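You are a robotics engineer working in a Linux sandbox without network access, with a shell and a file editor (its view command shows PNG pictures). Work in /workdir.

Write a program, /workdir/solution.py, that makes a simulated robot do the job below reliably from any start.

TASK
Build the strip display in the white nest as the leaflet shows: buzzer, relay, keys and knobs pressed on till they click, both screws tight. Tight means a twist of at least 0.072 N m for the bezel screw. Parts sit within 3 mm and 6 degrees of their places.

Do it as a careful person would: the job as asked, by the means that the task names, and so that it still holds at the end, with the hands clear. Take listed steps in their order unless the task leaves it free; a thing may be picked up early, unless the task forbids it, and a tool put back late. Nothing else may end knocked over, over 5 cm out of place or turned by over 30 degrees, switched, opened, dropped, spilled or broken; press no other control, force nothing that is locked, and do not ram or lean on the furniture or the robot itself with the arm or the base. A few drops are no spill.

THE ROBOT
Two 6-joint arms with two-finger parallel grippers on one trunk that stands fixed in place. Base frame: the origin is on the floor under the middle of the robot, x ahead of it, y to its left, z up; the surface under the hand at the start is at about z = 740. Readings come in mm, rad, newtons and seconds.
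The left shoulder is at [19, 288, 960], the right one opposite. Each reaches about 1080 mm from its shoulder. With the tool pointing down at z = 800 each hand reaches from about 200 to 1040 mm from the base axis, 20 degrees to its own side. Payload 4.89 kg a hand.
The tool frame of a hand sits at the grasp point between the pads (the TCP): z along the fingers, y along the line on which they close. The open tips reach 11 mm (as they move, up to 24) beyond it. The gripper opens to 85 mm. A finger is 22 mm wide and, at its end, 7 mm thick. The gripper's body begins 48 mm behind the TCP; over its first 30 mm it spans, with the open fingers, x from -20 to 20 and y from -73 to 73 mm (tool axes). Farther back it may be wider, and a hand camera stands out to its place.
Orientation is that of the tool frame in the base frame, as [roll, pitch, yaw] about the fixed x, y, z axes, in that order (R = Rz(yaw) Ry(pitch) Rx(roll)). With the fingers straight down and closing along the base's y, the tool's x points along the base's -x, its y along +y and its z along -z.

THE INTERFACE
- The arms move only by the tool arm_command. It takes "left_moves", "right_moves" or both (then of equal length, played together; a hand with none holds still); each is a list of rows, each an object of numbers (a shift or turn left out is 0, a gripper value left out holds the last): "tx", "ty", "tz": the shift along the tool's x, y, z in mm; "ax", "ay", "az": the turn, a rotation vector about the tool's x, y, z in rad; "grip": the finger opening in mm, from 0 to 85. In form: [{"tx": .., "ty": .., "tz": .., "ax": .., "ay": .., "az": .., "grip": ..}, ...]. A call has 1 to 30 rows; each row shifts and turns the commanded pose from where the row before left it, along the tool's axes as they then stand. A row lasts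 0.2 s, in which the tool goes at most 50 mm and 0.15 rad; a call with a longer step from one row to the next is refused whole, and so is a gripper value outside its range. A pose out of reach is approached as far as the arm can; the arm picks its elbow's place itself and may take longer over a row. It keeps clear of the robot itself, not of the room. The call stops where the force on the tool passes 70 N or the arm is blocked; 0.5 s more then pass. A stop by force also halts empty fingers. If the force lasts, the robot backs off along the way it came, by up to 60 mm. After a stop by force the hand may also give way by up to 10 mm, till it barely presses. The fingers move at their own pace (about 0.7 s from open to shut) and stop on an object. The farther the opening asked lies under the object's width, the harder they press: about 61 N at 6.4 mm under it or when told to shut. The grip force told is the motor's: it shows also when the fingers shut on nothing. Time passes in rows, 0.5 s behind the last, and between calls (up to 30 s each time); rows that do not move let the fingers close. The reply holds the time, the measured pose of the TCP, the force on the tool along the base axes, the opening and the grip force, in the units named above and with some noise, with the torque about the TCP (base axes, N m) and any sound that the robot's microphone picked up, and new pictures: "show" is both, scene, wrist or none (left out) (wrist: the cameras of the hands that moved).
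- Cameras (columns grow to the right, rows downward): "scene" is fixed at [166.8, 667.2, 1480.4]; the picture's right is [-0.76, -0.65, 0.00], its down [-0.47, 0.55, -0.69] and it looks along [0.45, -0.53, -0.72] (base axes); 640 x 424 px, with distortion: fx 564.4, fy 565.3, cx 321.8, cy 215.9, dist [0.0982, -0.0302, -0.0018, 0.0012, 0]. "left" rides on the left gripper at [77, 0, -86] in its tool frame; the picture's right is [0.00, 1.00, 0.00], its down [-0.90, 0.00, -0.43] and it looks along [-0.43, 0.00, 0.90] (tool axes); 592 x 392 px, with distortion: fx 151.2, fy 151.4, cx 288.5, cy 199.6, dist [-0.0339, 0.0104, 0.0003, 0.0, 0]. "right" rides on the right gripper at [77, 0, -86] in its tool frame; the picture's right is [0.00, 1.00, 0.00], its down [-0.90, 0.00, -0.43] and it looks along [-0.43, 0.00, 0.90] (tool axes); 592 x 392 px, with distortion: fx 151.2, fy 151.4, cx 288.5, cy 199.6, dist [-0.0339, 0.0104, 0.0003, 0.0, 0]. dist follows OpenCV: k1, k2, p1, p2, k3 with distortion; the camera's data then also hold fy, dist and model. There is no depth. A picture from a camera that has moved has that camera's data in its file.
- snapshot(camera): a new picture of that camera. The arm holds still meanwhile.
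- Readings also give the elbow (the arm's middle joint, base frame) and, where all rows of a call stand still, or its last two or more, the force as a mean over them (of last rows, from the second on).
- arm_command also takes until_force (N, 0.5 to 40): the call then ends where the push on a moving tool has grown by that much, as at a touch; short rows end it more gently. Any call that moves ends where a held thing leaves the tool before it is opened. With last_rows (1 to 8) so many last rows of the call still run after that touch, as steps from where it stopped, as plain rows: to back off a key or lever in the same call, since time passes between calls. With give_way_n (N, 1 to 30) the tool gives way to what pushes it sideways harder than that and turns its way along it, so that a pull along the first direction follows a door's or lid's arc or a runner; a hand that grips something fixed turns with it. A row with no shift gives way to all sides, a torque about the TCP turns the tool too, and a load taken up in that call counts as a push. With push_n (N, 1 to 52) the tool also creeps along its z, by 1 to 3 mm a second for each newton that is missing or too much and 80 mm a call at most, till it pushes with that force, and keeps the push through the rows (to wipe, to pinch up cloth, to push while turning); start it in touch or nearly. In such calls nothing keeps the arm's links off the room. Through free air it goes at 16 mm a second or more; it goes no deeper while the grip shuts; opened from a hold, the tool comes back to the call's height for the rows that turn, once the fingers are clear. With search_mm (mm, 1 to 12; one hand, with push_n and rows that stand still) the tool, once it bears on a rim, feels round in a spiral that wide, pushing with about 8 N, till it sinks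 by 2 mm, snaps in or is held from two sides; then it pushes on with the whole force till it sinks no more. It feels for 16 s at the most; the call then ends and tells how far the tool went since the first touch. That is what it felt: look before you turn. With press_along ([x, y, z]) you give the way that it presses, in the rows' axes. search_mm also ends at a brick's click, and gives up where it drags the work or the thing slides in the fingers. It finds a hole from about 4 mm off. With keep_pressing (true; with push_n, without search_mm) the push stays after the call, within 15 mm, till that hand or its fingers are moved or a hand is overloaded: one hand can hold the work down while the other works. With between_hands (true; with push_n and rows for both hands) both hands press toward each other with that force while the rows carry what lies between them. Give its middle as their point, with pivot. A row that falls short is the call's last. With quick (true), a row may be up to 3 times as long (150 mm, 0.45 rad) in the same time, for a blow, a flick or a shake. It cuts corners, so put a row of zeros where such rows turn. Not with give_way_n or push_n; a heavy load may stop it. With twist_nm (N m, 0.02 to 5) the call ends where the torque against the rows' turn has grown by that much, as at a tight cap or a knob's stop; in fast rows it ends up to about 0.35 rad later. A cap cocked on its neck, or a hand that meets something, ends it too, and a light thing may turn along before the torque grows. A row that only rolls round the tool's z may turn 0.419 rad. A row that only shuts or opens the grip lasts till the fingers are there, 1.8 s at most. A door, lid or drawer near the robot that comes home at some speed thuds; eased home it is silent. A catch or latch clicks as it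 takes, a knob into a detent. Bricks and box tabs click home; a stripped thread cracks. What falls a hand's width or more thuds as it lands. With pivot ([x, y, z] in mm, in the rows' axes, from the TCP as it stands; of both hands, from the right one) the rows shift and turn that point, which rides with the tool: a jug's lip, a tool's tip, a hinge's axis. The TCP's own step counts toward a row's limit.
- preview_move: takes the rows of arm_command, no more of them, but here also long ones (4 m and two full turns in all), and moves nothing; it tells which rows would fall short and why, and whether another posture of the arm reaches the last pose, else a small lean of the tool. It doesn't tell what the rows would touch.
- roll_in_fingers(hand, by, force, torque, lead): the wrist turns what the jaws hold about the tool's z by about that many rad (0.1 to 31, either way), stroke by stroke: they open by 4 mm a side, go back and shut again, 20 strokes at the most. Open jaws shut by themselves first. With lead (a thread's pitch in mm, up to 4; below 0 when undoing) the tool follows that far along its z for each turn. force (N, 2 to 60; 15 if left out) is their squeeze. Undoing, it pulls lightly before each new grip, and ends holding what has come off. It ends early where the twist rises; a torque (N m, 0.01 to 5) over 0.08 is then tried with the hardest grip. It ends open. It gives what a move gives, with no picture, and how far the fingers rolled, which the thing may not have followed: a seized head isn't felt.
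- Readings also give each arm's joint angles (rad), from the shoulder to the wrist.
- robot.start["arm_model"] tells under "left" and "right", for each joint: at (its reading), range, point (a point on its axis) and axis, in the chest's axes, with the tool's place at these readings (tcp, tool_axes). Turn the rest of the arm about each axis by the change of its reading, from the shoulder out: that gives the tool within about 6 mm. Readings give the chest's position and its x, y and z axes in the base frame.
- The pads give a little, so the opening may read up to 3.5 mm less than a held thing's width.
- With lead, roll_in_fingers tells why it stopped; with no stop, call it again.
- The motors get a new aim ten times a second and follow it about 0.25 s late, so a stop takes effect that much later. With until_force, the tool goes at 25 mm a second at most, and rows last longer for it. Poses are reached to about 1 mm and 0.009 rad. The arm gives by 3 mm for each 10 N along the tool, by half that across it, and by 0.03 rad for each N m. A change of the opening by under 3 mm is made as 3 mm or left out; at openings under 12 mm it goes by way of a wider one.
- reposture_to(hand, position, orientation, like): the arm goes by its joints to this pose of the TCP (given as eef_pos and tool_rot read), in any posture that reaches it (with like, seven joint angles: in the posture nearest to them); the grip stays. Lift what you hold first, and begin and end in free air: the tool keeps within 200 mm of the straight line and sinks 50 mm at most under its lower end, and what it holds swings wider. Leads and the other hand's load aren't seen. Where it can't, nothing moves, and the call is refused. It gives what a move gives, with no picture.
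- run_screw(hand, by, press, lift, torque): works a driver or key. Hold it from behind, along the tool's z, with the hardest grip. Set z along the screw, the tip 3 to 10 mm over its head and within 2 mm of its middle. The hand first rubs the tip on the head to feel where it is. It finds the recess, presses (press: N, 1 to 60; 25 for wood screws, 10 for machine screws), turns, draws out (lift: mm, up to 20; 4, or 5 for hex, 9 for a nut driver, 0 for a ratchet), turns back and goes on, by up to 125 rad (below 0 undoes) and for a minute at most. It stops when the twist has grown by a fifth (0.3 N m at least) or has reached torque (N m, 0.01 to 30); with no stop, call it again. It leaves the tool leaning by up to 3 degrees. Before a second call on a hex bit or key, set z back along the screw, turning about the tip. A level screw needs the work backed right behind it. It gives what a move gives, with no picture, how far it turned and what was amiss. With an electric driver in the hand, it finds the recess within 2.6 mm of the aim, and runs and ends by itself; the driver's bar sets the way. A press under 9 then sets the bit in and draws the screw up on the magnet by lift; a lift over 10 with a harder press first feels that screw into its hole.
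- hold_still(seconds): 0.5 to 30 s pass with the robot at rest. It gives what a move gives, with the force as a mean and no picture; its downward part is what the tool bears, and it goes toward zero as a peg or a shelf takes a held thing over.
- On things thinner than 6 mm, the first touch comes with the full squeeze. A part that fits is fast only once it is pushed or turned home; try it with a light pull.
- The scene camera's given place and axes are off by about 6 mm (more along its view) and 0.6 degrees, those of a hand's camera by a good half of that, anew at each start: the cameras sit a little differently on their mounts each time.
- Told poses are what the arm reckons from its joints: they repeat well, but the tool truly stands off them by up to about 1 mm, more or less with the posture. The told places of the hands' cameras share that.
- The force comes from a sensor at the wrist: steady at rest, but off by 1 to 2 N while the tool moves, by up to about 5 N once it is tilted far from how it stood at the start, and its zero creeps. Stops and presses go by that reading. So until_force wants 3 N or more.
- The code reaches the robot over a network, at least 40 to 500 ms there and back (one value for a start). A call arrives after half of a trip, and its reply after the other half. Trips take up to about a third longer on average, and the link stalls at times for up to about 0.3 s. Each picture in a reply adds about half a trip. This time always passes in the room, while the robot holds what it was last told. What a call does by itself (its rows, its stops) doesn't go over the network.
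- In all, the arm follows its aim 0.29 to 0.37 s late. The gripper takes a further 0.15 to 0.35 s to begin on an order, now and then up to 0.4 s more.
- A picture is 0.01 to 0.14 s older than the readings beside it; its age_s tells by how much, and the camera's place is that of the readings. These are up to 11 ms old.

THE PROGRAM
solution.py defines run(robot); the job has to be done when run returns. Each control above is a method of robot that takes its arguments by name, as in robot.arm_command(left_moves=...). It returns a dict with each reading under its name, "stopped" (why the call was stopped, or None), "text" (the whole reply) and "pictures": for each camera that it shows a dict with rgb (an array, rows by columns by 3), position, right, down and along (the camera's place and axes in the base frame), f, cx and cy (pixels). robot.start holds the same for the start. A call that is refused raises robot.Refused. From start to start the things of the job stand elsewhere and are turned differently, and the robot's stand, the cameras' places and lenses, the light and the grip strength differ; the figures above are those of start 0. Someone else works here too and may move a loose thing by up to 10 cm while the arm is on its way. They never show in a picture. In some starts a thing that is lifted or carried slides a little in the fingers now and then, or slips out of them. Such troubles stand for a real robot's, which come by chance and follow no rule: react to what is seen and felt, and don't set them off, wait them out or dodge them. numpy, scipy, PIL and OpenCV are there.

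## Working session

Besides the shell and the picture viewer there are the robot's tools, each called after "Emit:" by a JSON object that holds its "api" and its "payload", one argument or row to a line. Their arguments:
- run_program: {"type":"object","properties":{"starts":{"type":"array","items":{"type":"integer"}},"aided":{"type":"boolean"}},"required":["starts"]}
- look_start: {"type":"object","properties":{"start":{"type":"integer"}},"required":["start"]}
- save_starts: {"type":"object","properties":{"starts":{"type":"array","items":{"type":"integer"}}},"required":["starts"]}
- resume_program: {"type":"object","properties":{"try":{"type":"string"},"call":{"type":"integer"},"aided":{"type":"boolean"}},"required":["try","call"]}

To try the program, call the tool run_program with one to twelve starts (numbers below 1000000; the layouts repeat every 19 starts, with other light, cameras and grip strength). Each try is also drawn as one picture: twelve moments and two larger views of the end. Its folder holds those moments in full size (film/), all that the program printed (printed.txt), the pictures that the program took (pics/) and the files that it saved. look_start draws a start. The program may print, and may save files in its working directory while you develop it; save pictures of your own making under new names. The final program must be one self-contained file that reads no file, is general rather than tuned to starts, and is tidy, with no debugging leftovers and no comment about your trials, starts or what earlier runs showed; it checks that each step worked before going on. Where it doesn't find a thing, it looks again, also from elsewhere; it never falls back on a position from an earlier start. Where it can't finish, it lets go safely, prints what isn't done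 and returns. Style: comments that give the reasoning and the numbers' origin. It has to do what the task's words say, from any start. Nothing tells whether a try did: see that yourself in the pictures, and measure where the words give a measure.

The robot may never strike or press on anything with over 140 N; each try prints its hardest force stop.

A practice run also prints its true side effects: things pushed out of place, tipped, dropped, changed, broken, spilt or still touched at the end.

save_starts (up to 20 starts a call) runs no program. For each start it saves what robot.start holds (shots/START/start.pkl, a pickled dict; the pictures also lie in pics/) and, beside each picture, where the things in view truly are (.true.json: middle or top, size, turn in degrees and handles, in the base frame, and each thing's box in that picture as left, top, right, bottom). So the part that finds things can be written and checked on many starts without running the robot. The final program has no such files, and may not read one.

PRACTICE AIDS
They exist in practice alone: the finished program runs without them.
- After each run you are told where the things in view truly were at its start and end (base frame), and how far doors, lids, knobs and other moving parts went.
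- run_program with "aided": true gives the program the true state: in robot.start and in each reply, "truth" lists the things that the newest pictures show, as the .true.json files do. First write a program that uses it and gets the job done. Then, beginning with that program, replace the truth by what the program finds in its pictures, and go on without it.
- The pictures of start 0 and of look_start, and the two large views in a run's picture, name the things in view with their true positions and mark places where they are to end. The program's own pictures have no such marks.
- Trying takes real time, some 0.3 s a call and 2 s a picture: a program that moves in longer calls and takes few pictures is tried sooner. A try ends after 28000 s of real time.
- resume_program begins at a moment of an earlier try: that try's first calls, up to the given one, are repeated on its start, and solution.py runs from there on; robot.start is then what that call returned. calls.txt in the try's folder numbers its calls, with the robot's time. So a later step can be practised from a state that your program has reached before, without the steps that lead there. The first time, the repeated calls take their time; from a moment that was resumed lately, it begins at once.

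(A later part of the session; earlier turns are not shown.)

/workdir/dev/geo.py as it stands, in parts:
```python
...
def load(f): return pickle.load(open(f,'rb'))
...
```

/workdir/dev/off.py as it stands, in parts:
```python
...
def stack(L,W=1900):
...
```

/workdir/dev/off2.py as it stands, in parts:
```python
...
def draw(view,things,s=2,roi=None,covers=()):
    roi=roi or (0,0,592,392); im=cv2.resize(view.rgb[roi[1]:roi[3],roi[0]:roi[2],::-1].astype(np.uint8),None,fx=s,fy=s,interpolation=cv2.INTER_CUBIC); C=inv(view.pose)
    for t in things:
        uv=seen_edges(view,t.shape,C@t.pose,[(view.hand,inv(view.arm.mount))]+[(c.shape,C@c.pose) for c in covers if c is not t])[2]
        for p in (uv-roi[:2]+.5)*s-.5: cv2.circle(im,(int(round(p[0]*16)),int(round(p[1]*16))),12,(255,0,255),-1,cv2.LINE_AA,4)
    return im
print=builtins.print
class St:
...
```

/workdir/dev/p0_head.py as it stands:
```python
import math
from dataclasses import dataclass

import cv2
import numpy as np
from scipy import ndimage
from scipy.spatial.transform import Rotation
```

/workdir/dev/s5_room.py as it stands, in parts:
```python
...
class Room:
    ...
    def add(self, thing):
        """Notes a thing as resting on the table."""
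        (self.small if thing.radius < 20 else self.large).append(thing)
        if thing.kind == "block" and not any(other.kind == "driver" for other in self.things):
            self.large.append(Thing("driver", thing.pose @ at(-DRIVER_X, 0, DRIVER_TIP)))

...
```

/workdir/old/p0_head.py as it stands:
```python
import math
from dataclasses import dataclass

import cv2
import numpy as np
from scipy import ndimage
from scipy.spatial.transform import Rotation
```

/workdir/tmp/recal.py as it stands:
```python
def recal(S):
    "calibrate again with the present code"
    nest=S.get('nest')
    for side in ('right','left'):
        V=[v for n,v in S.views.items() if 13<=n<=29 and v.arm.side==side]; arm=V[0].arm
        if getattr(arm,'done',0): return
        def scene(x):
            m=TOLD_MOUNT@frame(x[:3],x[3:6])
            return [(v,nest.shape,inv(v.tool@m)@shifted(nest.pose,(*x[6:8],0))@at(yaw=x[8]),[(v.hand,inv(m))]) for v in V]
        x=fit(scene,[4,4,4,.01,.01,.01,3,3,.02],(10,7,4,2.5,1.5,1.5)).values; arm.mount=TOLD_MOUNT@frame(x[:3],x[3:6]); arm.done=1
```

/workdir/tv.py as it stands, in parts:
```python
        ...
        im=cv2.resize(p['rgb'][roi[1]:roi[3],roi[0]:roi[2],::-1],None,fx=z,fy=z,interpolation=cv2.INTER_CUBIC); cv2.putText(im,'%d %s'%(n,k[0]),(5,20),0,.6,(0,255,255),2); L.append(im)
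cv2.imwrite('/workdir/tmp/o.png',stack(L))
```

```bash
cd /workdir; cat tmp/plans.py; cat dev/off2.py dev/dbg.py mk2.sh; ls shots/0/pics; head -c 1500 shots/0/pics/*scene*.true.json
```

```text
"plans for all parts at the true places of all layouts"
exec(open('/workdir/dev/off2.py').read())
VERB=False
NAME={'rear housing':'housing','circuit board':'board','orange spacer':'spacer','screen module':'screen','front bezel':'bezel','round buzzer':'buzzer','yellow relay':'relay','red key cap':'red key','blue key cap':'blue key','white key cap':'white key','bezel screw':'screw','silver knob':'knob'}
class Rb: start=unpack(read_tape('029_start3')[0][2])
def setup(s):
    J=Job(Rb); J.search=lambda *a:None
    f='/workdir/tmp/room%d.pkl'%s
    if not os.path.exists(f):
        J.map_room(survey_views(s)); R=J.room; pickle.dump((R.outline,[(t.kind,t.pose) for t in R.large+R.built],[(t.kind,t.pose) for t in R.small]),open(f,'wb'))
    R=J.room; R.outline,big,small=pickle.load(open(f,'rb'))
    R.large=[Thing(*t) for t in big if t[0]!='nest']; R.built=[Thing(*t) for t in big if t[0]=='nest']; R.small=[]
    seen=[]
    for g in glob.glob('/workdir/shots/%d/pics/*.true.json'%s):
        d=json.load(open(g))
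        for t in (d if isinstance(d,list) else next(v for v in d.values() if isinstance(v,list))):
            k=NAME.get(t['name']); m=np.array(t['middle'])
            if k and SHAPES[k].bounds[1][0]<20 and not any(size(m-o)<3 for o in seen):
                seen.append(m); yaw=math.radians([v for kk,v in t.items() if 'turn' in kk][0])
                near=[p for kk,p in small if kk==k and size(p[:2,3]-m[:2])<25]
                if k in SWITCHES or k=='screw':
                    yaw=heading(near[0][:3,2]) if near else yaw
                    R.small.append(Thing(k,at(*m[:2],TABLE,yaw)@at(6*(k=='screw'))@LYING[k]))
                else: R.small.append(Thing(k,at(*m[:2],TABLE,yaw)))
    for k,p in small:
        if k=='knob' and not any(size(p[:2,3]-o[:2])<15 for o in seen): R.small.append(Thing(k,p))
    for a in J.arms: a.aim=a.home
    return J
if __name__=='__main__':
  for s in map(int,sys.argv[1:]):
    J=setup(s); R=J.room; out=[]
    for seat in BEFORE_DRIVING+AFTER_DRIVING:
        base=R.get(seat.base); goals=[base.pose@seat.pose@t for t in turns_of(seat.kind)]
        th=J.nearest(seat.kind,goals[0][:3,3]); how=''
        if th is None: out.append(seat.kind+':missing'); continue
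        for flip in ((0,1) if not th.upright else (0,)):
            if flip: th.pose=th.pose@inv(LYING[th.kind])@at(-6*(th.kind=='screw'))@at(yaw=PI)@at(6*(th.kind=='screw'))@LYING[th.kind]
            if th.upright: p=J.choose(th,plain_grips(th),goals)
            elif th.kind=='screw': p=J.choose(th,[tilted_grip('screw')],goals)
            else: p=J.choose(th,[tilted_grip(th.kind)],J.table_goals(th,True))
            if p is None:
                p=J.choose(th,plain_grips(th,True),J.table_goals(th,th.upright),plain_grips(th)[0] if th.upright else tilted_grip(th.kind))
                how+='m' if p else 'FAIL(%d,%d)'%tuple(th.middle[:2])
            elif p.cost>8: how+='%d'%p.cost
        if how: out.append(seat.kind+':'+how)
        R.forget(th); R.built.append(Thing(seat.kind,goals[0]))
        if seat.kind=='screw' and seat.pose[0,3]>0:
            d=R.get('driver'); ps=[J.choose(d,[Grip(plain_grips(d)[0].hold,42,62)],[raised(t.pose,28)@k for k in turns_of('knob')]) for t in R.built if t.kind=='screw']
            out.append('driver:'+''.join(p.arm.side[0] if p else 'FAIL' for p in ps))
    print(s,' '.join(out),flush=True)
"offline helpers for the real program"
import pickle,glob,sys,os,json,time
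for f in sorted(glob.glob('/workdir/dev/s[0-9]*.py')): exec(compile(open(f).read(),f,'exec'))
exec(open('/workdir/dev/dbg.py').read())
VERB=True
def log(*a):
    if VERB: print(*a)
_s=open('/workdir/dev/off.py').read()
exec(_s[_s.index('def stack'):_s.index('def ortho')]); exec(_s[_s.index('def truth_of'):])
if 'TOLD_MOUNT' not in globals(): TOLD_MOUNT = np.array([[0, -0.9024, -0.431, 76.8], [1, 0, 0, 0], [0, -0.431, 0.9024, -86.3], [0, 0, 0, 1]])
class FakeArm:
    def __init__(s,side): s.side=side; s.mount=TOLD_MOUNT.copy(); s.offset=np.zeros(3)
def tapeviews(run,arms=None):
    arms=arms or {s:FakeArm(s) for s in ('left','right')}; out={}
    for n,e in enumerate(read_tape(os.path.basename(glob.glob('/workdir/runs/'+run)[0]))):
        if isinstance(e[2],str): continue
        r=unpack(e[2])
        for side,p in r['pictures'].items():
            if side=='scene' or n==0: continue
            u,_,vt=np.linalg.svd(np.array([p['right'],p['down'],p['along']],float).T); T=np.eye(4); T[:3,:3]=u@vt@TOLD_MOUNT[:3,:3].T; T[:3,3]=r[side+'_eef_pos']
            out[n]=View(p,arms[side],T,r[side+'_finger_gap'])
    return out
def survey_views(s): return list(tapeviews('02[34]_start%d'%s).values())
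def draw(view,things,s=2,roi=None,covers=()):
    roi=roi or (0,0,592,392); im=cv2.resize(view.rgb[roi[1]:roi[3],roi[0]:roi[2],::-1].astype(np.uint8),None,fx=s,fy=s,interpolation=cv2.INTER_CUBIC); C=inv(view.pose)
    for t in things:
        uv=seen_edges(view,t.shape,C@t.pose,[(view.hand,inv(view.arm.mount))]+[(c.shape,C@c.pose) for c in covers if c is not t])[2]
        for p in (uv-roi[:2]+.5)*s-.5: cv2.circle(im,(int(round(p[0]*16)),int(round(p[1]*16))),12,(255,0,255),-1,cv2.LINE_AA,4)
    return im
print=builtins.print

class St:
    "state of a run just before call n's reply was used; s.view = that call's picture"
    cache={}
    def __init__(s,run,n):
        run=os.path.basename(glob.glob('/workdir/runs/'+run)[0])
        if run not in St.cache:
            S={}
            with open('/workdir/runs/%s/state.pkl'%run,'rb') as f:
                try:
                    while True: k,v=pickle.load(f); S[k]=v
                except EOFError: pass
            arms={k:FakeArm(k) for k in ('left','right')}
            for k,a in arms.items(): a.mount,a.offset=S[max(S)]['arms'][k][:2]
            St.cache[run]=S,tapeviews(run,arms),arms
        S,s.views,s.arms=St.cache[run]; d=S[max(k for k in S if k<=n)]; s.outline=d['outline']; s.view=s.views.get(n)
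        s.large,s.small,s.built=([Thing(*t) for t in d[g]] for g in ('large','small','built')); s.load=None
        if s.view:
            _,_,kind,s.hold=d['arms'][s.view.arm.side]
            if kind: s.load=Thing(kind,s.view.tool@s.hold)
        s.things=s.large+s.small+s.built+([s.load] if s.load else [])
    def get(s,kind): return next(t for t in s.built+s.things if t.kind==kind)
def ortho(view,T,w,h,s):
    a=(np.arange(int(w*s))+.5)/s-w/2; b=h/2-(np.arange(int(h*s))+.5)/s
    P=np.stack(np.broadcast_arrays(a[None],b[:,None],0.),-1)
    return np.clip(sample(view.rgb,view.project(apply(T,P)),cv2.INTER_CUBIC),0,255)[...,::-1].astype(np.uint8).copy()
exec(_s[_s.index('def bundle'):_s.index('def getview')])
exec(open('/workdir/tmp/recal.py').read())
def job_at(run,n):
    "a Job with the state at call n (no robot)"
    s=St(run,n); run=os.path.basename(glob.glob('/workdir/runs/'+run)[0]); T=read_tape(run)
    class Rb: start=unpack(T[0][2])
    J=Job(Rb); R=J.room; R.outline,R.large,R.small,R.built=s.outline,s.large,s.small,s.built
    for a in J.arms:
        a.mount,a.offset=s.arms[a.side].mount,s.arms[a.side].offset; a.take(unpack(T[n][2])); a.aim=a.pose
    J.arm=max(J.arms,key=lambda a:size((a.pose-a.home)[:3,3])); return J,s
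import pickle
def keep(view,name):
    pickle.dump(dict(rgb=view.rgb.astype(np.uint8),focal=view.focal,centre=view.centre,dist=view.dist,pose=view.pose,tool=view.tool,gap=view.gap),open(name+'.view','wb'))
np.set_printoptions(precision=2,suppress=True,linewidth=170)
def down(x,y,z,yaw=0): return at(x,y,z,yaw)@DOWN
def extra(r):
    L=r['text'].split('\n'); return ' | '.join(l for l in L if not l.startswith(('clock','left_','right_','chest','left joints','right joints','hardest','stops so')))[:260]
def pack(r):
    r=dict(r); r['pictures']={k:{**p,'rgb':cv2.imencode('.png',np.ascontiguousarray(p['rgb']),[cv2.IMWRITE_PNG_COMPRESSION,1])[1]} for k,p in (r.get('pictures') or {}).items()}; return r
def unpack(r):
    r=dict(r); r['pictures']={k:{**p,'rgb':cv2.imdecode(p['rgb'],-1)} for k,p in r['pictures'].items()}; return r
def read_tape(d):
    out=[]
    with open('/workdir/runs/%s/tape.pkl'%d,'rb') as f:
        while True:
            try: out.append(pickle.load(f))
            except (EOFError,pickle.UnpicklingError): return out
class TapeEnd(BaseException): pass
class Tape:
    def __init__(s,robot,src=None,upto=0,write=True):
        s.robot,s.n,s.upto=robot,0,upto; s.Refused=robot.Refused if robot else type('Refused',(Exception,),{})
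        s.old=read_tape(src) if src else None
        s.file=open('tape.pkl','wb') if write else None
        s.start=unpack(s.old[0][2]) if src else robot.start; s.put(('start',{},pack(s.start)))
        global TAPE; TAPE=s
    def put(s,x):
        if s.file: pickle.dump(x,s.file); s.file.flush()
    def state(s):
        J=globals().get('JOB')
        if J and s.file:
            g=lambda L:[(t.kind,t.pose) for t in L]; R=J.room
            with open('state.pkl','ab') as f: pickle.dump((s.n,dict(arms={a.side:(a.mount,a.offset,a.load and a.load.kind,a.hold) for a in J.arms},outline=R.outline,large=g(R.large),small=g(R.small),built=g(R.built))),f)
    def __getattr__(s,name):
        def call(**k):
            s.n+=1
            if s.old and s.n<=s.upto:
                if s.n>=len(s.old): raise TapeEnd()
                e=s.old[s.n]; s.put(e)
                if e[0]!=name or set(e[1])!=set(k): print('TAPE MISMATCH',s.n,name,list(k),e[0],list(e[1]))
                if isinstance(e[2],str): raise s.Refused(e[2])
                return unpack(e[2])
            if s.robot is None: raise TapeEnd()
            try: r=getattr(s.robot,name)(**k)
            except s.Refused as e: s.put((name,k,str(e))); raise
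            s.put((name,k,pack(r))); s.state(); return r
        return call
import builtins
def say(*a):
    line='#%d '%TAPE.n+' '.join(str(x) for x in a).replace('np.float64','').replace('np.float32','').replace('array','')
    if TAPE.robot is None: builtins.print(line)
    else:
        with open('log.txt','a') as f: f.write(line+'\n')
def print(*a):
    if 'TAPE' not in globals(): return builtins.print(*a)
    say(*a)
    if TAPE.robot is not None: builtins.print('#%d'%TAPE.n,' '.join(map(str,a))[:130])
if 'Job' in globals():
    _init=Job.__init__
    def _hook(s,robot):
        global JOB; _init(s,robot); JOB=s
    Job.__init__=_hook
#!/bin/bash
# usage: ./mk2.sh [extra dev files]  -> solution.py with logging and tape;  FINAL=1 ./mk2.sh -> clean file
cd /workdir/dev
if [ -n "$FINAL" ]; then cat s[0-9]_*.py | grep -vE '^\s*log\(' > ../solution.py; exit; fi
cat s[0-9]_*.py > ../solution.py; printf '\n\n' >> ../solution.py; cat dbg.py "$@" >> ../solution.py
if [ -n "$R" ]; then A="'${R%:*}',${R#*:}"; else A="None"; fi
printf '\nlog=say\n_run=run\ndef run(robot): _run(Tape(robot,%s))\n' "$A" >> ../solution.py
000_left.json
000_left.png
000_left.true.json
000_right.json
000_right.png
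000_right.true.json
000_scene.json
000_scene.png
000_scene.true.json
{"time_s": 0.0, "things": [{"name": "rear housing", "centre": [690.0, 324.0, 755.0], "size": [254.0, 51.0, 30.0], "yaw": -103.0, "tilt": 0, "foot_top_z": [740.0, 770.0], "box": [136, 220, 283, 311]}, {"name": "circuit board", "centre": [594.0, 350.0, 757.0], "size": [208.0, 43.0, 34.0], "yaw": 91.0, "tilt": 0, "foot_top_z": [740.0, 774.0], "box": [180, 258, 294, 362]}, {"name": "orange spacer", "centre": [455.0, -40.0, 745.0], "size": [12.0, 12.0, 11.0], "yaw": -80.0, "tilt": 0, "foot_top_z": [740.0, 751.0], "box": [444, 206, 452, 215]}, {"name": "orange spacer", "centre": [429.0, -160.0, 745.0], "size": [12.0, 12.0, 11.0], "yaw": 143.0, "tilt": 0, "foot_top_z": [740.0, 751.0], "box": [489, 178, 498, 187]}, {"name": "orange spacer", "centre": [520.0, -121.0, 745.0], "size": [12.0, 12.0, 11.0], "yaw": 100.0, "tilt": 0, "foot_top_z": [740.0, 751.0], "box": [437, 169, 445, 177]}, {"name": "orange spacer", "centre": [447.0, 200.0, 745.0], "size": [12.0, 12.0, 11.0], "yaw": 54.0, "tilt": 0, "foot_top_z": [740.0, 751.0], "box": [369, 291, 377, 300]}, {"name": "screen module", "centre": [599.0, -215.0, 744.0], "size": [114.0, 43.0, 8.0], "yaw": -151.0, "tilt": 0, "foot_top_z": [740.0, 748.0], "box": [404, 123, 462, 145]}, {"name": "front bezel", "centre": [505.0, 305.0, 752.0], "size": [249.0, 58.0, 24.0], "yaw": -90.0, "tilt": 0, "foot_top_z": [740.0, 764.0], "box": [228, 254, 367, 390]}, {"name": "round buzzer", "centre": [718.0, 88.0, 745.0], "size": [14.0, 14.0, 10.0], "yaw": -4
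```

```bash
cd /workdir; sed -i "s/np.array(t\['middle'\])/np.array(t.get('centre',t.get('top',[0,0,0])))/; s/\[v for kk,v in t.items() if 'turn' in kk\]\[0\]/t.get('yaw',0)/" tmp/plans.py; python3 - <<'E'
import json,glob
names=set()
for g in glob.glob('/workdir/shots/*/pics/*.true.json'):
    for t in json.load(open(g))['things']: names.add((t['name'],tuple(t.keys())))
for n in sorted(names): print(n)
E
time python3 tmp/plans.py 0 1 2 3
```

```text
('bezel screw', ('name', 'centre', 'size', 'yaw', 'tilt', 'foot_top_z'))
('bezel screw', ('name', 'centre', 'size', 'yaw', 'tilt', 'foot_top_z', 'box'))
('blue key cap', ('name', 'centre', 'size', 'yaw', 'tilt', 'foot_top_z'))
('blue key cap', ('name', 'centre', 'size', 'yaw', 'tilt', 'foot_top_z', 'box'))
('circuit board', ('name', 'centre', 'size', 'yaw', 'tilt', 'foot_top_z', 'box'))
('front bezel', ('name', 'centre', 'size', 'yaw', 'tilt', 'foot_top_z'))
('front bezel', ('name', 'centre', 'size', 'yaw', 'tilt', 'foot_top_z', 'box'))
('orange spacer', ('name', 'centre', 'size', 'yaw', 'tilt', 'foot_top_z'))
('orange spacer', ('name', 'centre', 'size', 'yaw', 'tilt', 'foot_top_z', 'box'))
('rear housing', ('name', 'centre', 'size', 'yaw', 'tilt', 'foot_top_z', 'box'))
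('red key cap', ('name', 'centre', 'size', 'yaw', 'tilt', 'foot_top_z'))
('red key cap', ('name', 'centre', 'size', 'yaw', 'tilt', 'foot_top_z', 'box'))
('round buzzer', ('name', 'centre', 'size', 'yaw', 'tilt', 'foot_top_z'))
('round buzzer', ('name', 'centre', 'size', 'yaw', 'tilt', 'foot_top_z', 'box'))
('screen module', ('name', 'centre', 'size', 'yaw', 'tilt', 'foot_top_z'))
('screen module', ('name', 'centre', 'size', 'yaw', 'tilt', 'foot_top_z', 'box'))
('silver knob', ('name', 'centre', 'size', 'yaw', 'tilt', 'foot_top_z'))
('silver knob', ('name', 'centre', 'size', 'yaw', 'tilt', 'foot_top_z', 'box'))
('white key cap', ('name', 'centre', 'size', 'yaw', 'tilt', 'foot_top_z'))
('white key cap', ('name', 'centre', 'size', 'yaw', 'tilt', 'foot_top_z', 'box'))
('yellow relay', ('name', 'centre', 'size', 'yaw', 'tilt', 'foot_top_z'))
('yellow relay', ('name', 'centre', 'size', 'yaw', 'tilt', 'foot_top_z', 'box'))
0 red key:m blue key:m spacer:8 spacer:8 screw:m screw:m driver:rr
1 red key:m blue key:mm white key:m spacer:12 spacer:9 spacer:m screw:m screw:mm driver:ll
2 red key:mm blue key:m white key:m spacer:8 spacer:8 screw:mm screw:m driver:rr
3 red key:mm blue key:m white key:m spacer:8 spacer:8 screw:m screw:m driver:rr
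real	1m13.431s
user	1m22.317s
sys	0m0.657s
```

```bash
cd /workdir; (python3 tmp/plans.py 4 5 6 7 9 10 11 12 13 14 15 16 17 18 > tmp/plans.txt 2>&1 &) ; ./mk2.sh; python3 -c "import ast;ast.parse(open('solution.py').read())"
```

```text
(no output)
```

Emit:
{"api": "run_program", "payload": {
  "starts": [1,3,6,13]
}}

```text
start 1: the program ran to its end; ended at 752 s after 287 calls; force stops 0; side effects: none; picture: runs/030_start1/film.png
truly, at the start (base frame, mm): rear housing middle [796.0, 333.0, 755.0], turned -161.0 degrees; circuit board middle [546.0, 419.0, 757.0], turned -83.0 degrees; orange spacer middle [627.0, 247.0, 745.0], turned -172.0 degrees; orange spacer middle [458.0, 225.0, 745.0], turned -101.0 degrees; orange spacer middle [338.0, 369.0, 745.0], turned 95.0 degrees; orange spacer middle [480.0, 111.0, 745.0], turned -110.0 degrees; screen module middle [504.0, -218.0, 744.0], turned 100.0 degrees; front bezel middle [392.0, 279.0, 752.0], turned -90.0 degrees; round buzzer middle [411.0, -6.0, 745.0], turned 0.0 degrees; yellow relay middle [615.0, 34.0, 745.0], turned 133.0 degrees; red key cap middle [332.0, 445.0, 745.0], turned 73.0 degrees; blue key cap middle [416.0, -305.0, 745.0], turned 16.0 degrees; white key cap middle [454.0, 312.0, 745.0], turned -114.0 degrees; bezel screw middle [361.0, 101.0, 743.0], turned 179.0 degrees; bezel screw middle [464.0, -122.0, 743.0], turned -26.0 degrees; silver knob middle [343.0, -32.0, 747.0], turned -14.0 degrees
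truly, at the end (base frame, mm): rear housing middle [535.0, 106.0, 767.0], turned -90.0 degrees; circuit board middle [534.0, 101.0, 778.0], turned -90.0 degrees; screen module middle [534.0, 120.0, 778.0], turned 90.0 degrees; front bezel middle [534.0, 101.0, 773.0], turned -90.0 degrees; red key cap middle [546.0, 51.0, 777.0], turned -120.0 degrees; blue key cap middle [522.0, 51.0, 777.0], turned 167.0 degrees; white key cap middle [534.0, 34.0, 777.0], turned 74.0 degrees; bezel screw middle [361.0, 101.0, 743.0], turned 179.0 degrees; bezel screw middle [464.0, -122.0, 743.0], turned -26.0 degrees; silver knob middle [343.0, -32.0, 747.0], turned -14.0 degrees; silver knob middle [426.0, 54.0, 747.0], turned -83.0 degrees
#272 Again, since the screw isn't where it was.
#274 Again, since the screw isn't where it was.
#276 Again, since the screw isn't where it was.
#278 Again, since the screw isn't where it was.
#280 Again, since the screw isn't where it was.
#282 Again, since the screw isn't where it was.
#284 Again, since the screw isn't where it was.
#286 Again, since the screw isn't where it was.
#286 Stopped, since it went wrong eight times. Not done: the screw at -112, 0 mm from the strip's middle, and the 4 steps after it.

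start 3: the program ran to its end; ended at 1062 s after 391 calls; force stops 0; side effects: none; picture: runs/030_start3/film.png
truly, at the start (base frame, mm): rear housing middle [751.0, 226.0, 755.0], turned -169.0 degrees; circuit board middle [571.0, 199.0, 757.0], turned -97.0 degrees; orange spacer middle [491.0, 29.0, 745.0], turned 100.0 degrees; orange spacer middle [399.0, -167.0, 745.0], turned -153.0 degrees; orange spacer middle [409.0, -220.0, 745.0], turned -27.0 degrees; orange spacer middle [570.0, -284.0, 745.0], turned 54.0 degrees; screen module middle [481.0, -504.0, 744.0], turned -11.0 degrees; front bezel middle [419.0, 46.0, 752.0], turned 83.0 degrees; round buzzer middle [650.0, 149.0, 745.0], turned -162.0 degrees; yellow relay middle [502.0, -167.0, 745.0], turned -115.0 degrees; red key cap middle [397.0, -396.0, 745.0], turned -8.0 degrees; blue key cap middle [698.0, -47.0, 745.0], turned 83.0 degrees; white key cap middle [467.0, -277.0, 745.0], turned 128.0 degrees; bezel screw middle [516.0, -282.0, 743.0], turned -114.0 degrees; bezel screw middle [492.0, -216.0, 743.0], turned 98.0 degrees; silver knob middle [670.0, 36.0, 747.0], turned -110.0 degrees
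truly, at the end (base frame, mm): rear housing middle [585.0, -93.0, 767.0], turned -90.0 degrees; circuit board middle [586.0, -99.0, 778.0], turned -90.0 degrees; orange spacer middle [571.0, -29.0, 768.0], turned 85.0 degrees; orange spacer middle [601.0, -29.0, 768.0], turned -153.0 degrees; orange spacer middle [601.0, -131.0, 768.0], turned -26.0 degrees; screen module middle [586.0, -81.0, 778.0], turned -90.0 degrees; front bezel middle [586.0, -99.0, 773.0], turned -90.0 degrees; yellow relay middle [586.0, -72.0, 768.0], turned -90.0 degrees; red key cap middle [598.0, -149.0, 777.0], turned -137.0 degrees; blue key cap middle [574.0, -149.0, 777.0], turned -135.0 degrees; bezel screw middle [585.0, 13.0, 779.0], turned -46.0 degrees; silver knob middle [586.0, -7.0, 793.0], turned -111.0 degrees; silver knob middle [576.0, -204.0, 795.0], turned -148.0 degrees
#273 Again, since the screw isn't where it was.
#275 Again, since the screw isn't where it was.
#277 Again, since the screw isn't where it was.
#279 Again, since the screw isn't where it was.
#281 Again, since the screw isn't where it was.
#382 Again, since the arm fell short of its aim.
#390 Stopped, since the knob doesn't click. Not done: the knob at 92, 0 mm from the strip's middle, and the 0 steps after it.

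start 6: the program ran to its end; ended at 836 s after 304 calls; force stops 0; side effects: none; picture: runs/030_start6/film.png
truly, at the start (base frame, mm): rear housing middle [594.0, 161.0, 755.0], turned -92.0 degrees; circuit board middle [492.0, 186.0, 757.0], turned -106.0 degrees; orange spacer middle [408.0, -5.0, 745.0], turned -1.0 degrees; orange spacer middle [397.0, -154.0, 745.0], turned -140.0 degrees; orange spacer middle [546.0, -269.0, 745.0], turned 98.0 degrees; orange spacer middle [593.0, -85.0, 745.0], turned -80.0 degrees; screen module middle [483.0, -409.0, 744.0], turned 3.0 degrees; front bezel middle [343.0, 198.0, 752.0], turned 101.0 degrees; round buzzer middle [382.0, -227.0, 745.0], turned 59.0 degrees; yellow relay middle [578.0, -188.0, 745.0], turned -19.0 degrees; red key cap middle [629.0, -265.0, 745.0], turned -5.0 degrees; blue key cap middle [631.0, -202.0, 745.0], turned 177.0 degrees; white key cap middle [359.0, -49.0, 745.0], turned -106.0 degrees; bezel screw middle [561.0, -44.0, 743.0], turned 166.0 degrees; bezel screw middle [344.0, -187.0, 743.0], turned 142.0 degrees; silver knob middle [296.0, -45.0, 747.0], turned 64.0 degrees
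truly, at the end (base frame, mm): rear housing middle [485.0, -93.0, 767.0], turned -90.0 degrees; circuit board middle [485.0, -99.0, 778.0], turned -90.0 degrees; screen module middle [486.0, -80.0, 778.0], turned -90.0 degrees; front bezel middle [485.0, -99.0, 773.0], turned -90.0 degrees; red key cap middle [497.0, -149.0, 777.0], turned 129.0 degrees; blue key cap middle [473.0, -149.0, 777.0], turned -162.0 degrees; white key cap middle [486.0, -166.0, 777.0], turned 117.0 degrees; bezel screw middle [380.0, 12.0, 743.0], turned -154.0 degrees; bezel screw middle [344.0, -187.0, 743.0], turned 142.0 degrees; silver knob middle [296.0, -45.0, 747.0], turned 64.0 degrees; silver knob middle [396.0, -108.0, 747.0], turned 66.0 degrees; cross screwdriver middle [622.0, -454.0, 841.0], turned -105.0 degrees
#281 Again, since the screw isn't where it was.
#289 Again, since the fingers didn't shut on the screw.
#291 Again, since the screw isn't where it was.
#295 Again, since the screw isn't where it was.
#297 Again, since the screw isn't where it was.
#299 Again, since the screw isn't where it was.
#301 Again, since the screw isn't where it was.
#303 Again, since the screw isn't where it was.
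#303 Stopped, since it went wrong eight times. Not done: the screw at -112, 0 mm from the strip's middle, and the 4 steps after it.

start 13: the program ran to its end; ended at 693 s after 256 calls; force stops 0; side effects: none; picture: runs/030_start13/film.png
truly, at the start (base frame, mm): rear housing middle [542.0, 277.0, 755.0], turned -67.0 degrees; circuit board middle [429.0, 357.0, 757.0], turned -88.0 degrees; orange spacer middle [586.0, 21.0, 745.0], turned 29.0 degrees; orange spacer middle [537.0, -106.0, 745.0], turned 68.0 degrees; orange spacer middle [244.0, 382.0, 745.0], turned 121.0 degrees; orange spacer middle [327.0, -58.0, 745.0], turned -69.0 degrees; screen module middle [311.0, -358.0, 744.0], turned -15.0 degrees; front bezel middle [304.0, 313.0, 752.0], turned -93.0 degrees; round buzzer middle [244.0, 228.0, 745.0], turned 18.0 degrees; yellow relay middle [247.0, 48.0, 745.0], turned 104.0 degrees; red key cap middle [375.0, -255.0, 745.0], turned -29.0 degrees; blue key cap middle [498.0, -15.0, 745.0], turned 140.0 degrees; white key cap middle [349.0, 120.0, 745.0], turned 148.0 degrees; bezel screw middle [280.0, -32.0, 743.0], turned -160.0 degrees; bezel screw middle [241.0, -276.0, 743.0], turned -67.0 degrees; silver knob middle [549.0, -38.0, 747.0], turned 138.0 degrees
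truly, at the end (base frame, mm): rear housing middle [435.0, 6.0, 767.0], turned -90.0 degrees; circuit board middle [434.0, 1.0, 778.0], turned -90.0 degrees; orange spacer middle [449.0, 71.0, 768.0], turned 22.0 degrees; orange spacer middle [419.0, -31.0, 768.0], turned 68.0 degrees; orange spacer middle [244.0, 382.0, 745.0], turned 121.0 degrees; orange spacer middle [419.0, 70.0, 768.0], turned -68.0 degrees; screen module middle [311.0, -358.0, 744.0], turned -15.0 degrees; front bezel middle [304.0, 313.0, 752.0], turned -93.0 degrees; round buzzer middle [434.0, 53.0, 768.0], turned 3.0 degrees; yellow relay middle [434.0, 28.0, 768.0], turned 90.0 degrees; red key cap middle [446.0, -49.0, 777.0], turned 99.0 degrees; blue key cap middle [422.0, -49.0, 777.0], turned -108.0 degrees; white key cap middle [434.0, -66.0, 777.0], turned -110.0 degrees; bezel screw middle [280.0, -32.0, 743.0], turned -160.0 degrees; bezel screw middle [241.0, -276.0, 743.0], turned -67.0 degrees; silver knob middle [549.0, -38.0, 747.0], turned 138.0 degrees
#255 Stopped, since the spacer can't be gripped where it is. Not done: the spacer at 32, 15 mm from the strip's middle, and the 7 steps
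```

```bash
cd /workdir; cat tmp/plans.txt; ./lg 030_start3 262 391 200
```

```text
4 blue key:m white key:m spacer:8 spacer:8 screw:m screw:mm driver:rr
5 red key:m white key:m spacer:8 spacer:8 screw:m screw:m9 driver:ll
6 red key:mm blue key:m white key:m spacer:8 spacer:8 screw:mm screw:m driver:rr
7 red key:m spacer:8 spacer:8 screw:m screw:mm driver:rr
9 red key:m white key:mm spacer:8 spacer:8 screw:mm driver:rr
10 red key:mm white key:m spacer:8 spacer:8 screw:m screw:m driver:ll
11 red key:mm blue key:m white key:1012 spacer:8 spacer:8 screw:m screw:m driver:rr
12 red key:m white key:m spacer:9 spacer:8 screw:m screw:m driver:rr knob:missing
13 buzzer:m relay:m red key:mm blue key:m10 white key:mm spacer:8 spacer:8 spacer:m screen:m bezel:m screw:m screw:m driver:ll
14 red key:m blue key:FAIL(649,-109)FAIL(649,-109) spacer:8 spacer:8 screw:m screw:mm driver:rr
15 red key:m blue key:mm spacer:8 spacer:8 screw:m screw:mm driver:ll
16 red key:mm white key:m spacer:9 spacer:8 screw:m screw:mm driver:rr
17 blue key:m white key:m spacer:9 spacer:8 screw:m driver:rr
18 red key:m blue key:m white key:FAIL(592,-164)FAIL(592,-164) spacer:8 spacer:8 screw:13 driver:rr knob:missing
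#262 work [-0.3 -0.67 1.04] 0.96 315
#262 inspect screw [ 0.15 -1.46 -0.34] [-2.37 1.64 0. ] 1.0 41
#262 STEP the screw at 112, 0 mm from the strip's middle 709.4
#263 find screw (([ 505.85, -282.64, 741.88]), ([0.99, 0.06, 0.16])) 0.78
#263 plan screw None
#263 plan screw ('right', 0.0, (2.5))
#264 take screw [0. 0.] 0.74
#267 gap 8.8 9.0 [ 0.8 -0.3 -0.1]
#270 down screw [ 0.1 -0.32 -0.27] [ 0.7 -0.4 -0.5]
#272 find screw (([ 441.43, -118.98, 741.88]), ([-0.71, -0.69, 0.16])) 0.62
#272 plan screw None
#272 plan screw ('right', 0.0, (2.5))
#273 take screw [-14.46 -13.9 ] 0.63
#273 Again, since the screw isn't where it was.
#274 find screw (([ 441.59, -118.38, 741.88]), ([-0.69, -0.7 , 0.16])) 0.62
#274 plan screw None
#274 plan screw ('right', 0.0, (2.1))
#275 take screw [-14.6 -14.38] 0.65
#275 Again, since the screw isn't where it was.
#276 find screw (([ 441.83, -118.54, 741.88]), ([-0.72, -0.67, 0.16])) 0.61
#276 plan screw None
#276 plan screw ('right', 0.0, (2.1))
#277 take screw [-14.65 -14.06] 0.66
#277 Again, since the screw isn't where it was.
#278 find screw (([ 441.57, -118.17, 741.88]), ([-0.69, -0.71, 0.16])) 0.6
#278 plan screw None
#278 plan screw ('right', 0.0, (2.1))
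#279 take screw [-14.83 -14.54] 0.65
#279 Again, since the screw isn't where it was.
#280 find screw (([ 441.67, -118.22, 741.88]), ([-0.69, -0.71, 0.16])) 0.62
#280 plan screw None
#280 plan screw ('right', 0.0, (2.1))
#281 take screw [-14.81 -14.88] 0.69
#281 Again, since the screw isn't where it was.
#282 find screw (([ 427.02, -132.7 , 741.88]), ([0.71, 0.69, 0.16])) 0.72
#282 plan screw ('right', 0.0, (4.3))
#283 take screw [0. 0.] 0.74
#286 table 0.011881010047545715 True [-0.4 1.6 1.2]
#288 gap 8.8 9.0 [-0.5 1.8 0.1]
#290 work [ 0.05 -1.96 0.11] 0.84 129
#292 at [ 0.16 -0.92 -1.13] [ 0.2 0. -0.9]
#294 work [0.46 0.25 0.56] 0.91 286
#294 inspect screw [-0.23 -0.1 -0.03] [ 2.74 1.08 -0. ] 1.0 40
#294 STEP tightening the screws 800.3
#295 driver [ 712.79 -386.3 745. ] 1.0
#295 plan driver ('right', 0.0, (2.2))
#295 plan driver ('right', 0.0, (2.1))
#296 take driver [ 0.55 -0.23] 0.85
#299 gap 42.4 42 [-0.2 0.5 -0.1]
#301 load driver 0 [-1. -0.43 1.31] [ 5.97 -3.48 6.62] 0.91 109
#301 work [-0.33 -0.03 0.55] 0.94 460
#303 aimed [-0.66 -0.29 6.29] [ -1.24 -1.79 196.11]
#304 screw the twist has grown click 0.08 -3.4 [ 0.2 1.72 -10.48] 851.5
#305 rest 0.06 -3.4 -10.381493532821423
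#307 rest -0.009999999999999998 -1.5000000000000004 -9.281493532821287
#309 lift -0.009999999999999998 -1.3000000000000003 -7.281493532821287
#311 lift -0.03 -1.3000000000000003 -5.381493532821423
#313 lift -0.019999999999999997 -1.5000000000000004 -3.281493532821287
#315 lift -0.009999999999999998 -0.7000000000000002 -1.3814935328214233
#317 lift -0.009999999999999998 -0.5 0.7185064671787131
#319 load driver 0 [0.71 0.12 0.35] [ 2. 10.26 -10.69] 0.98 109
#319 work [-0.1 -3.74 -0.1 ] 0.97 69
#321 aimed [-0.3 -0.05 6.53] [ 0.59 -1.89 196.46]
#322 screw the twist has grown click 0.07 -2.5 [ 0.44 3.44 -10.47] 902.2
#323 rest 0.07 -2.0999999999999996 -10.365658937006515
#325 rest -0.019999999999999997 0.0 -9.467134121332037
#327 lift -0.009999999999999998 -0.7000000000000002 -7.667134121331969
#329 lift -0.019999999999999997 -0.10000000000000009 -5.4671341213320375
#331 lift -0.019999999999999997 -0.2999999999999998 -3.5671341213319465
#333 lift -0.03 0.2999999999999998 -1.6671341213319693
#335 lift -0.019999999999999997 0.10000000000000009 0.232865878668008
#337 load driver 0 [-0.16 -0.18 -0.55] [-6.21 -5.95 24.71] 0.94 109
#337 block [ 688.78 -422.3 740. ] 1.0
#341 driver back [-42.71 -0.23 3.48] [2.2 0.3 1.7]
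#342 STEP the knob at -92, 0 mm from the strip's middle 936.1
#343 find knob (([669.19, 36.79, 740. ]), ([-0., -0., 1.])) 0.92
#343 plan knob ('right', 0.0, (3.9))
#344 take knob [ 0.13 -0.03] 0.94
#347 gap 22.8 22.6 [-0.4 -0.4 0.6]
#349 work [ 0.6 -1. 0.32] 0.88 319
#351 at [ 0.53 -0.17 9.31] [-0.1 0.3 0.8]
#352 push 10 False [-0.2 0. 1.6] 814.8 it sank and bears again, or is held from two sides; the com
#352 searched [4.13 0.95 1.51]
#353 push 35.025000000000006 True [-2.4 0.1 34.6] 812.0 
#356 work [-0.32 -1.88 1.13] 0.78 231
#356 inspect knob [0.3 4.33 0.28] [-1.6 -1.03 -0. ] 0.5 64
#356 STEP the knob at 92, 0 mm from the strip's middle 975.1
#357 find knob (([ 400.58, -289.16, 740. ]), ([-0., -0., 1.])) 0.97
#357 plan knob ('right', 0.0, (3.9))
#358 take knob [-0.25 0.06] 0.98
#361 gap 22.8 22.6 [0.3 0. 3.3]
#363 work [ 0.11 -0.83 -0.04] 0.88 185
#365 at [-0.26 0.22 9.49] [ 0.2 -0.5 0. ]
#366 push 10 False [-1.3 1.8 6.7] 822.3 
#367 searched [-1.07 -2.89 11.99]
#369 work [ 0.06 -0.48 -0.16] 0.83 167
#371 at [-1.43 0.07 9.6 ] [0.5 0.5 0. ]
#372 push 10 False [ 0.5 -0.3 0.9] 815.9 it sank and bears again, or is held from two sides; the com
#372 searched [-4.49 2.2 3. ]
#373 push 31.275000000000002 False [-2.3 0.1 31. ] 815.6 
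#378 push 30 False [ 6.7 -2.6 28.4] 827.3 
#380 push 50 False [-0.9 1.6 51.3] 826.6 
#381 pressed False 2.595097861921431 [-0.1 0.7 5.1]
#382 Again, since the arm fell short of its aim.
#385 push 30 False [ 1. -1.6 29.2] 826.9 
#387 push 50 False [-1.1 0.8 51.8] 826.6 
#388 pressed False 2.995097861921522 [0.8 0.1 1.7]
#390 work [0.37 1.77 0.6 ] 0.78 424
#390 inspect knob [-0.27 -2.24 -0.11] [ 0.27 -0.05 0. ] 0.48 64
#390 Stopped, since the knob doesn't click. Not done: the knob at 92, 0 mm from the strip's middle, and the 0 steps after it.
```

```bash
cd /workdir; cat > tmp/ov.py <<'E'
"ov.py RUN zoom x0 y0 x1 y1 calls..: state overlay"
exec(open('/workdir/dev/off2.py').read())
run=sys.argv[1]; z=float(sys.argv[2]); roi=tuple(map(int,sys.argv[3:7])); ims=[]
for n in map(int,sys.argv[7:]):
    s=St(run,n); im=draw(s.view,s.things,z,roi,s.things); cv2.putText(im,str(n),(5,20),0,.7,(0,255,255),2); ims.append(im)
cv2.imwrite('/workdir/tmp/o.png',stack(ims,2))
E
grep -n "def stack" -A8 dev/off.py; rm -f tmp/o.png; python3 tmp/ov.py 030_start3 2 100 60 500 330 290 319 349 356
```

```text
24:def stack(L,W=1900):
25-    rows=[];cur=[]
26-    for im in L:
27-        if cur and sum(c.shape[1] for c in cur)+im.shape[1]>W: rows.append(cur); cur=[]
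28-        cur.append(im)
29-    rows.append(cur); out=[]
30-    w=max(sum(c.shape[1] for c in r) for r in rows)
31-    for r in rows:
32-        h=max(c.shape[0] for c in r); x=np.hstack([cv2.copyMakeBorder(c,0,h-c.shape[0],0,0,0) for c in r]); out.append(cv2.copyMakeBorder(x,0,0,0,w-x.shape[1],0))
```

View /workdir/tmp/o.png

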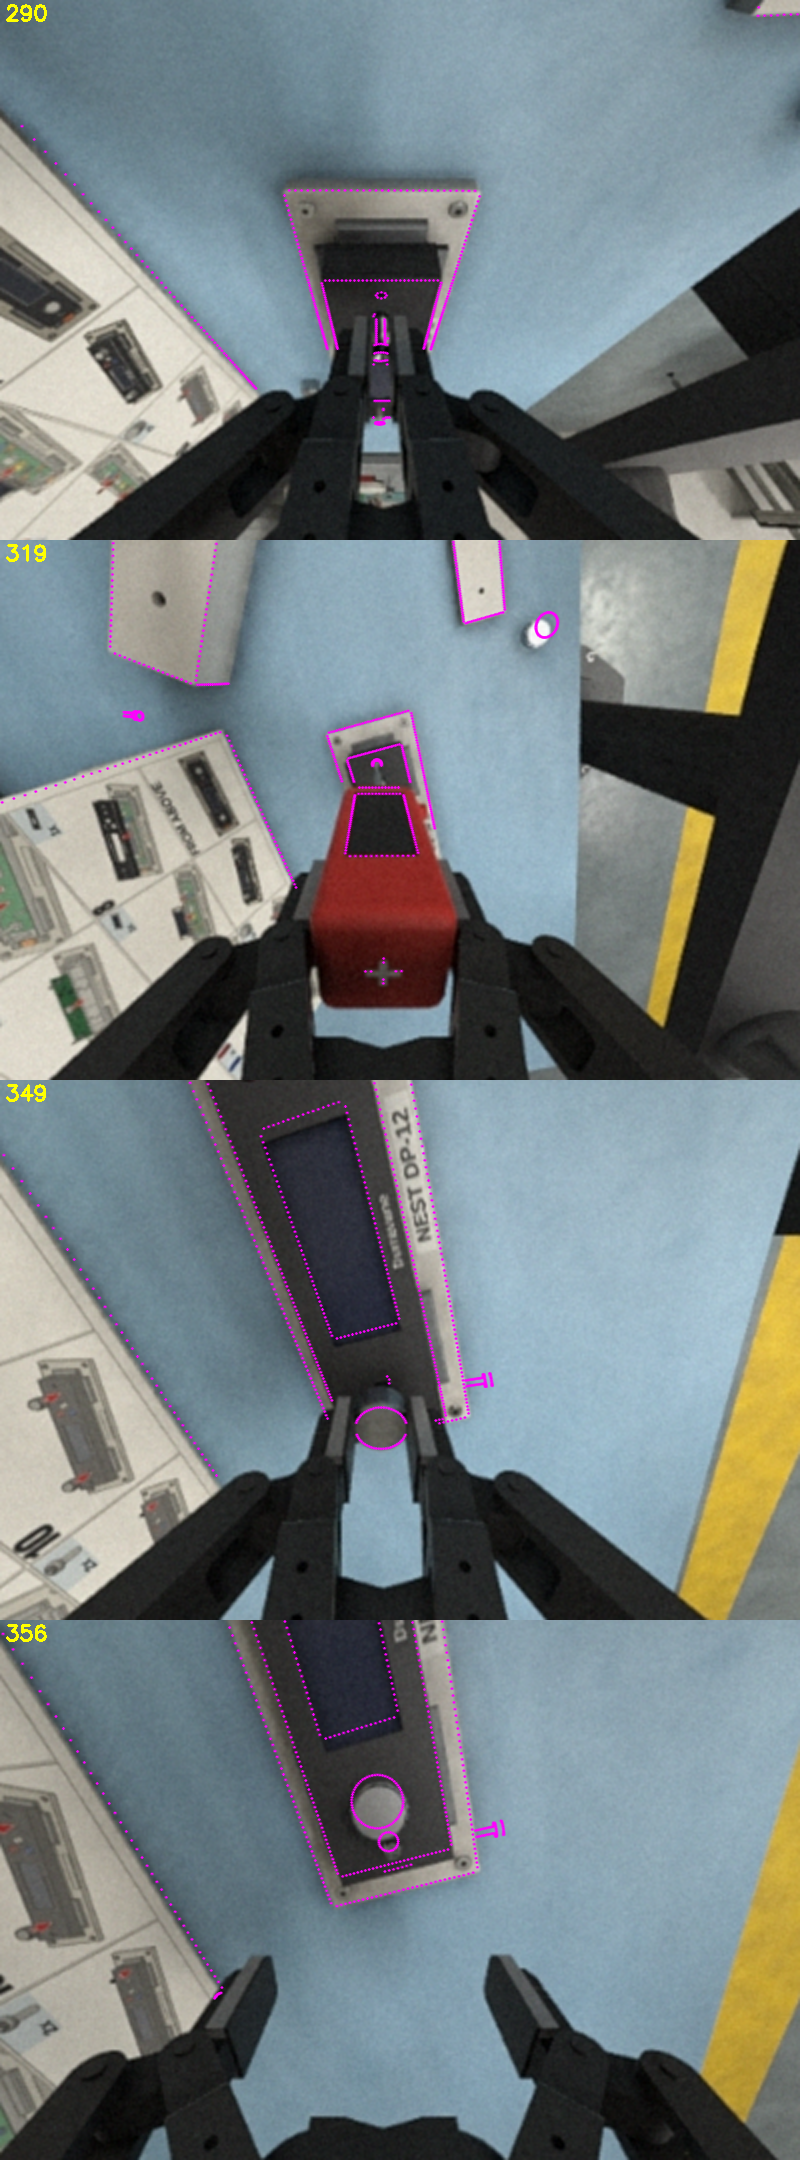

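```bash
cd /workdir; ./lg 030_start1 262 290 160; ./lg 030_start6 270 304 160; ./lg 030_start3 240 262 160
```

```text
#262 gap 58.1 58 [ 0.2 -0.3 0.3]
#264 work [-0.01 0.02 0.07] 0.97 394
#264 load bezel 0 [-0.22 -0.01 -0.06] [-5.54 1.24 -1.48] 0.96 339
#265 load bezel 0 [ 0.17 0. -0.11] [-1.43 0.57 -0.37] 0.95 339
#265 work [0. 0. 0.] 0.0 0
#268 at [0.21 0.3 0.6 ] [-1.2 -0.9 7.3]
#270 inspect bezel [ 0.13 -0.13 1.26] [-3.3 -2.84 2.75] 0.93 374
#270 STEP the screw at -112, 0 mm from the strip's middle 701.7
#271 find screw (([ 455.61, -127.47, 741.88]), ([0.83, 0.54, 0.16])) 0.63
#271 plan screw None
#271 plan screw ('left', 0.0, (2.2))
#272 take screw [17.1 11.46] 0.73
#272 Again, since the screw isn't where it was.
#273 find screw (([ 455.16, -128.07, 741.88]), ([0.82, 0.55, 0.16])) 0.63
#273 plan screw None
#273 plan screw ('left', 0.0, (2.1))
#274 take screw [16.97 12.24] 0.68
#274 Again, since the screw isn't where it was.
#275 find screw (([ 455.52, -127.64, 741.88]), ([0.82, 0.55, 0.16])) 0.63
#275 plan screw None
#275 plan screw ('left', 0.0, (2.1))
#276 take screw [17.36 11.3 ] 0.7
#276 Again, since the screw isn't where it was.
#277 find screw (([ 455.06, -127.65, 741.88]), ([0.83, 0.54, 0.16])) 0.6
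#277 plan screw None
#277 plan screw ('left', 0.0, (2.1))
#278 take screw [17.44 11.68] 0.73
#278 Again, since the screw isn't where it was.
#279 find screw (([ 455.2 , -127.91, 741.88]), ([0.83, 0.54, 0.16])) 0.6
#279 plan screw None
#279 plan screw ('left', 0.0, (2.1))
#280 take screw [16.99 11.76] 0.71
#280 Again, since the screw isn't where it was.
#281 find screw (([ 455.67, -127.95, 741.88]), ([0.8 , 0.57, 0.16])) 0.63
#281 plan screw None
#281 plan screw ('left', 0.0, (2.1))
#282 take screw [16.88 11.94] 0.68
#282 Again, since the screw isn't where it was.
#283 find screw (([ 455.44, -128.05, 741.88]), ([0.82, 0.56, 0.16])) 0.64
#283 plan screw None
#283 plan screw ('left', 0.0, (2.1))
#284 take screw [16.88 12.3 ] 0.67
#284 Again, since the screw isn't where it was.
#285 find screw (([ 455.53, -127.72, 741.88]), ([0.82, 0.55, 0.16])) 0.62
#285 plan screw None
#285 plan screw ('left', 0.0, (2.1))
#286 take screw [16.84 11.52] 0.7
#286 Again, since the screw isn't where it was.
#286 Stopped, since it went wrong eight times. Not done: the screw at -112, 0 mm from the strip's middle, and the 4 steps after it.
#270 inspect bezel [0.48 0.16 0.56] [-6.67 -4.75 4.4 ] 0.92 364
#270 STEP the screw at -112, 0 mm from the strip's middle 727.2
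#271 find screw (([554.16, -51.02, 741.88]), ([0.7 , 0.7 , 0.16])) 0.8
#271 plan screw None
#271 plan screw ('right', 0.0, (2.2))
#272 take screw [0. 0.] 0.78
#275 gap 8.8 9.0 [-1.1 -0.9 -0.4]
#278 down screw [0.22 0.58 0.18] [-1.2 -0.4 0. ]
#280 find screw (([380.88, 23.89, 741.88]), ([-0.03, -0.99, 0.16])) 0.62
#280 plan screw ('right', 0.0, (4.1))
#281 take screw [ -0.71 -22.34] 0.63
#281 Again, since the screw isn't where it was.
#282 find screw (([380.9 , 23.57, 741.88]), ([-0.07, -0.99, 0.16])) 0.61
#282 plan screw ('right', 0.0, (3.8))
#283 take screw [0. 0.] 0.6
#286 table 0.011881010047545715 True [-0.9 -1.9 -0.5]
#288 gap 4.0 9.0 [-0.7 -1.7 -1.2]
#289 Again, since the fingers didn't shut on the screw.
#290 find screw (([380.65, 24.26, 741.88]), ([-0.07, -0.99, 0.16])) 0.6
#290 plan screw ('right', 0.0, (3.8))
#291 take screw [ -1.19 -22.93] 0.62
#291 Again, since the screw isn't where it was.
#292 find screw (([381.24, 24.24, 741.88]), ([-0.12, -0.98, 0.16])) 0.63
#292 plan screw ('left', 0.0, (5.4))
#294 find screw (([381.22, 23.2 , 741.88]), ([-0.08, -0.98, 0.16])) 0.63
#294 plan screw ('left', 0.0, (3.9))
#295 take screw [ -2.05 -21.51] 0.64
#295 Again, since the screw isn't where it was.
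#296 find screw (([381.46, 23.77, 741.88]), ([-0.12, -0.98, 0.16])) 0.6
#296 plan screw ('left', 0.0, (3.9))
#297 take screw [ -2.02 -22.22] 0.67
#297 Again, since the screw isn't where it was.
#298 find screw (([380.93, 23.68, 741.88]), ([-0.09, -0.98, 0.16])) 0.62
#298 plan screw ('left', 0.0, (3.9))
#299 take screw [ -1.26 -21.96] 0.67
#299 Again, since the screw isn't where it was.
#300 find screw (([381.15, 23.6 , 741.88]), ([-0.09, -0.98, 0.16])) 0.64
#300 plan screw ('left', 0.0, (3.9))
#301 take screw [ -1.78 -21.89] 0.71
#301 Again, since the screw isn't where it was.
#302 find screw (([380.8 , 23.73, 741.88]), ([-0.09, -0.98, 0.16])) 0.63
#302 plan screw ('left', 0.0, (3.9))
#303 take screw [ -1.76 -22.16] 0.65
#303 Again, since the screw isn't where it was.
#303 Stopped, since it went wrong eight times. Not done: the screw at -112, 0 mm from the strip's middle, and the 4 steps after it.
#240 find screw (([ 482.1 , -211.33, 741.88]), ([ 0.91, -0.39, 0.16])) 0.81
#240 plan screw None
#240 plan screw ('right', 0.0, (2.5))
#241 take screw [0. 0.] 0.73
#244 gap 8.8 9.0 [ 0.3 -0.2 -0.4]
#247 down screw [-0.26 0.74 0.04] [ 0.1 -0.4 0.1]
#249 find screw (([ 479.5 , -121.31, 741.88]), ([ 0.03, -0.99, 0.16])) 0.8
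#249 plan screw ('right', 0.0, (3.9))
#250 take screw [0. 0.] 0.74
#253 table -0.08811898995247702 True [ 0. -0.2 -1.5]
#255 gap 8.8 9.0 [ 0.4 0.7 -1.8]
#257 work [-0.45 1.41 0.38] 0.95 151
#259 at [-0.4 -0.1 2.59] [-0.5 0.2 1.4]
#260 push 10 False [0.5 0.9 2.4] 809.2 it sank and bears again, or is held from two sides; the com
#260 searched [ 0.93 -0.07 -2.89]
#262 work [-0.3 -0.67 1.04] 0.96 315
#262 inspect screw [ 0.15 -1.46 -0.34] [-2.37 1.64 0. ] 1.0 41
#262 STEP the screw at 112, 0 mm from the strip's middle 709.4
```

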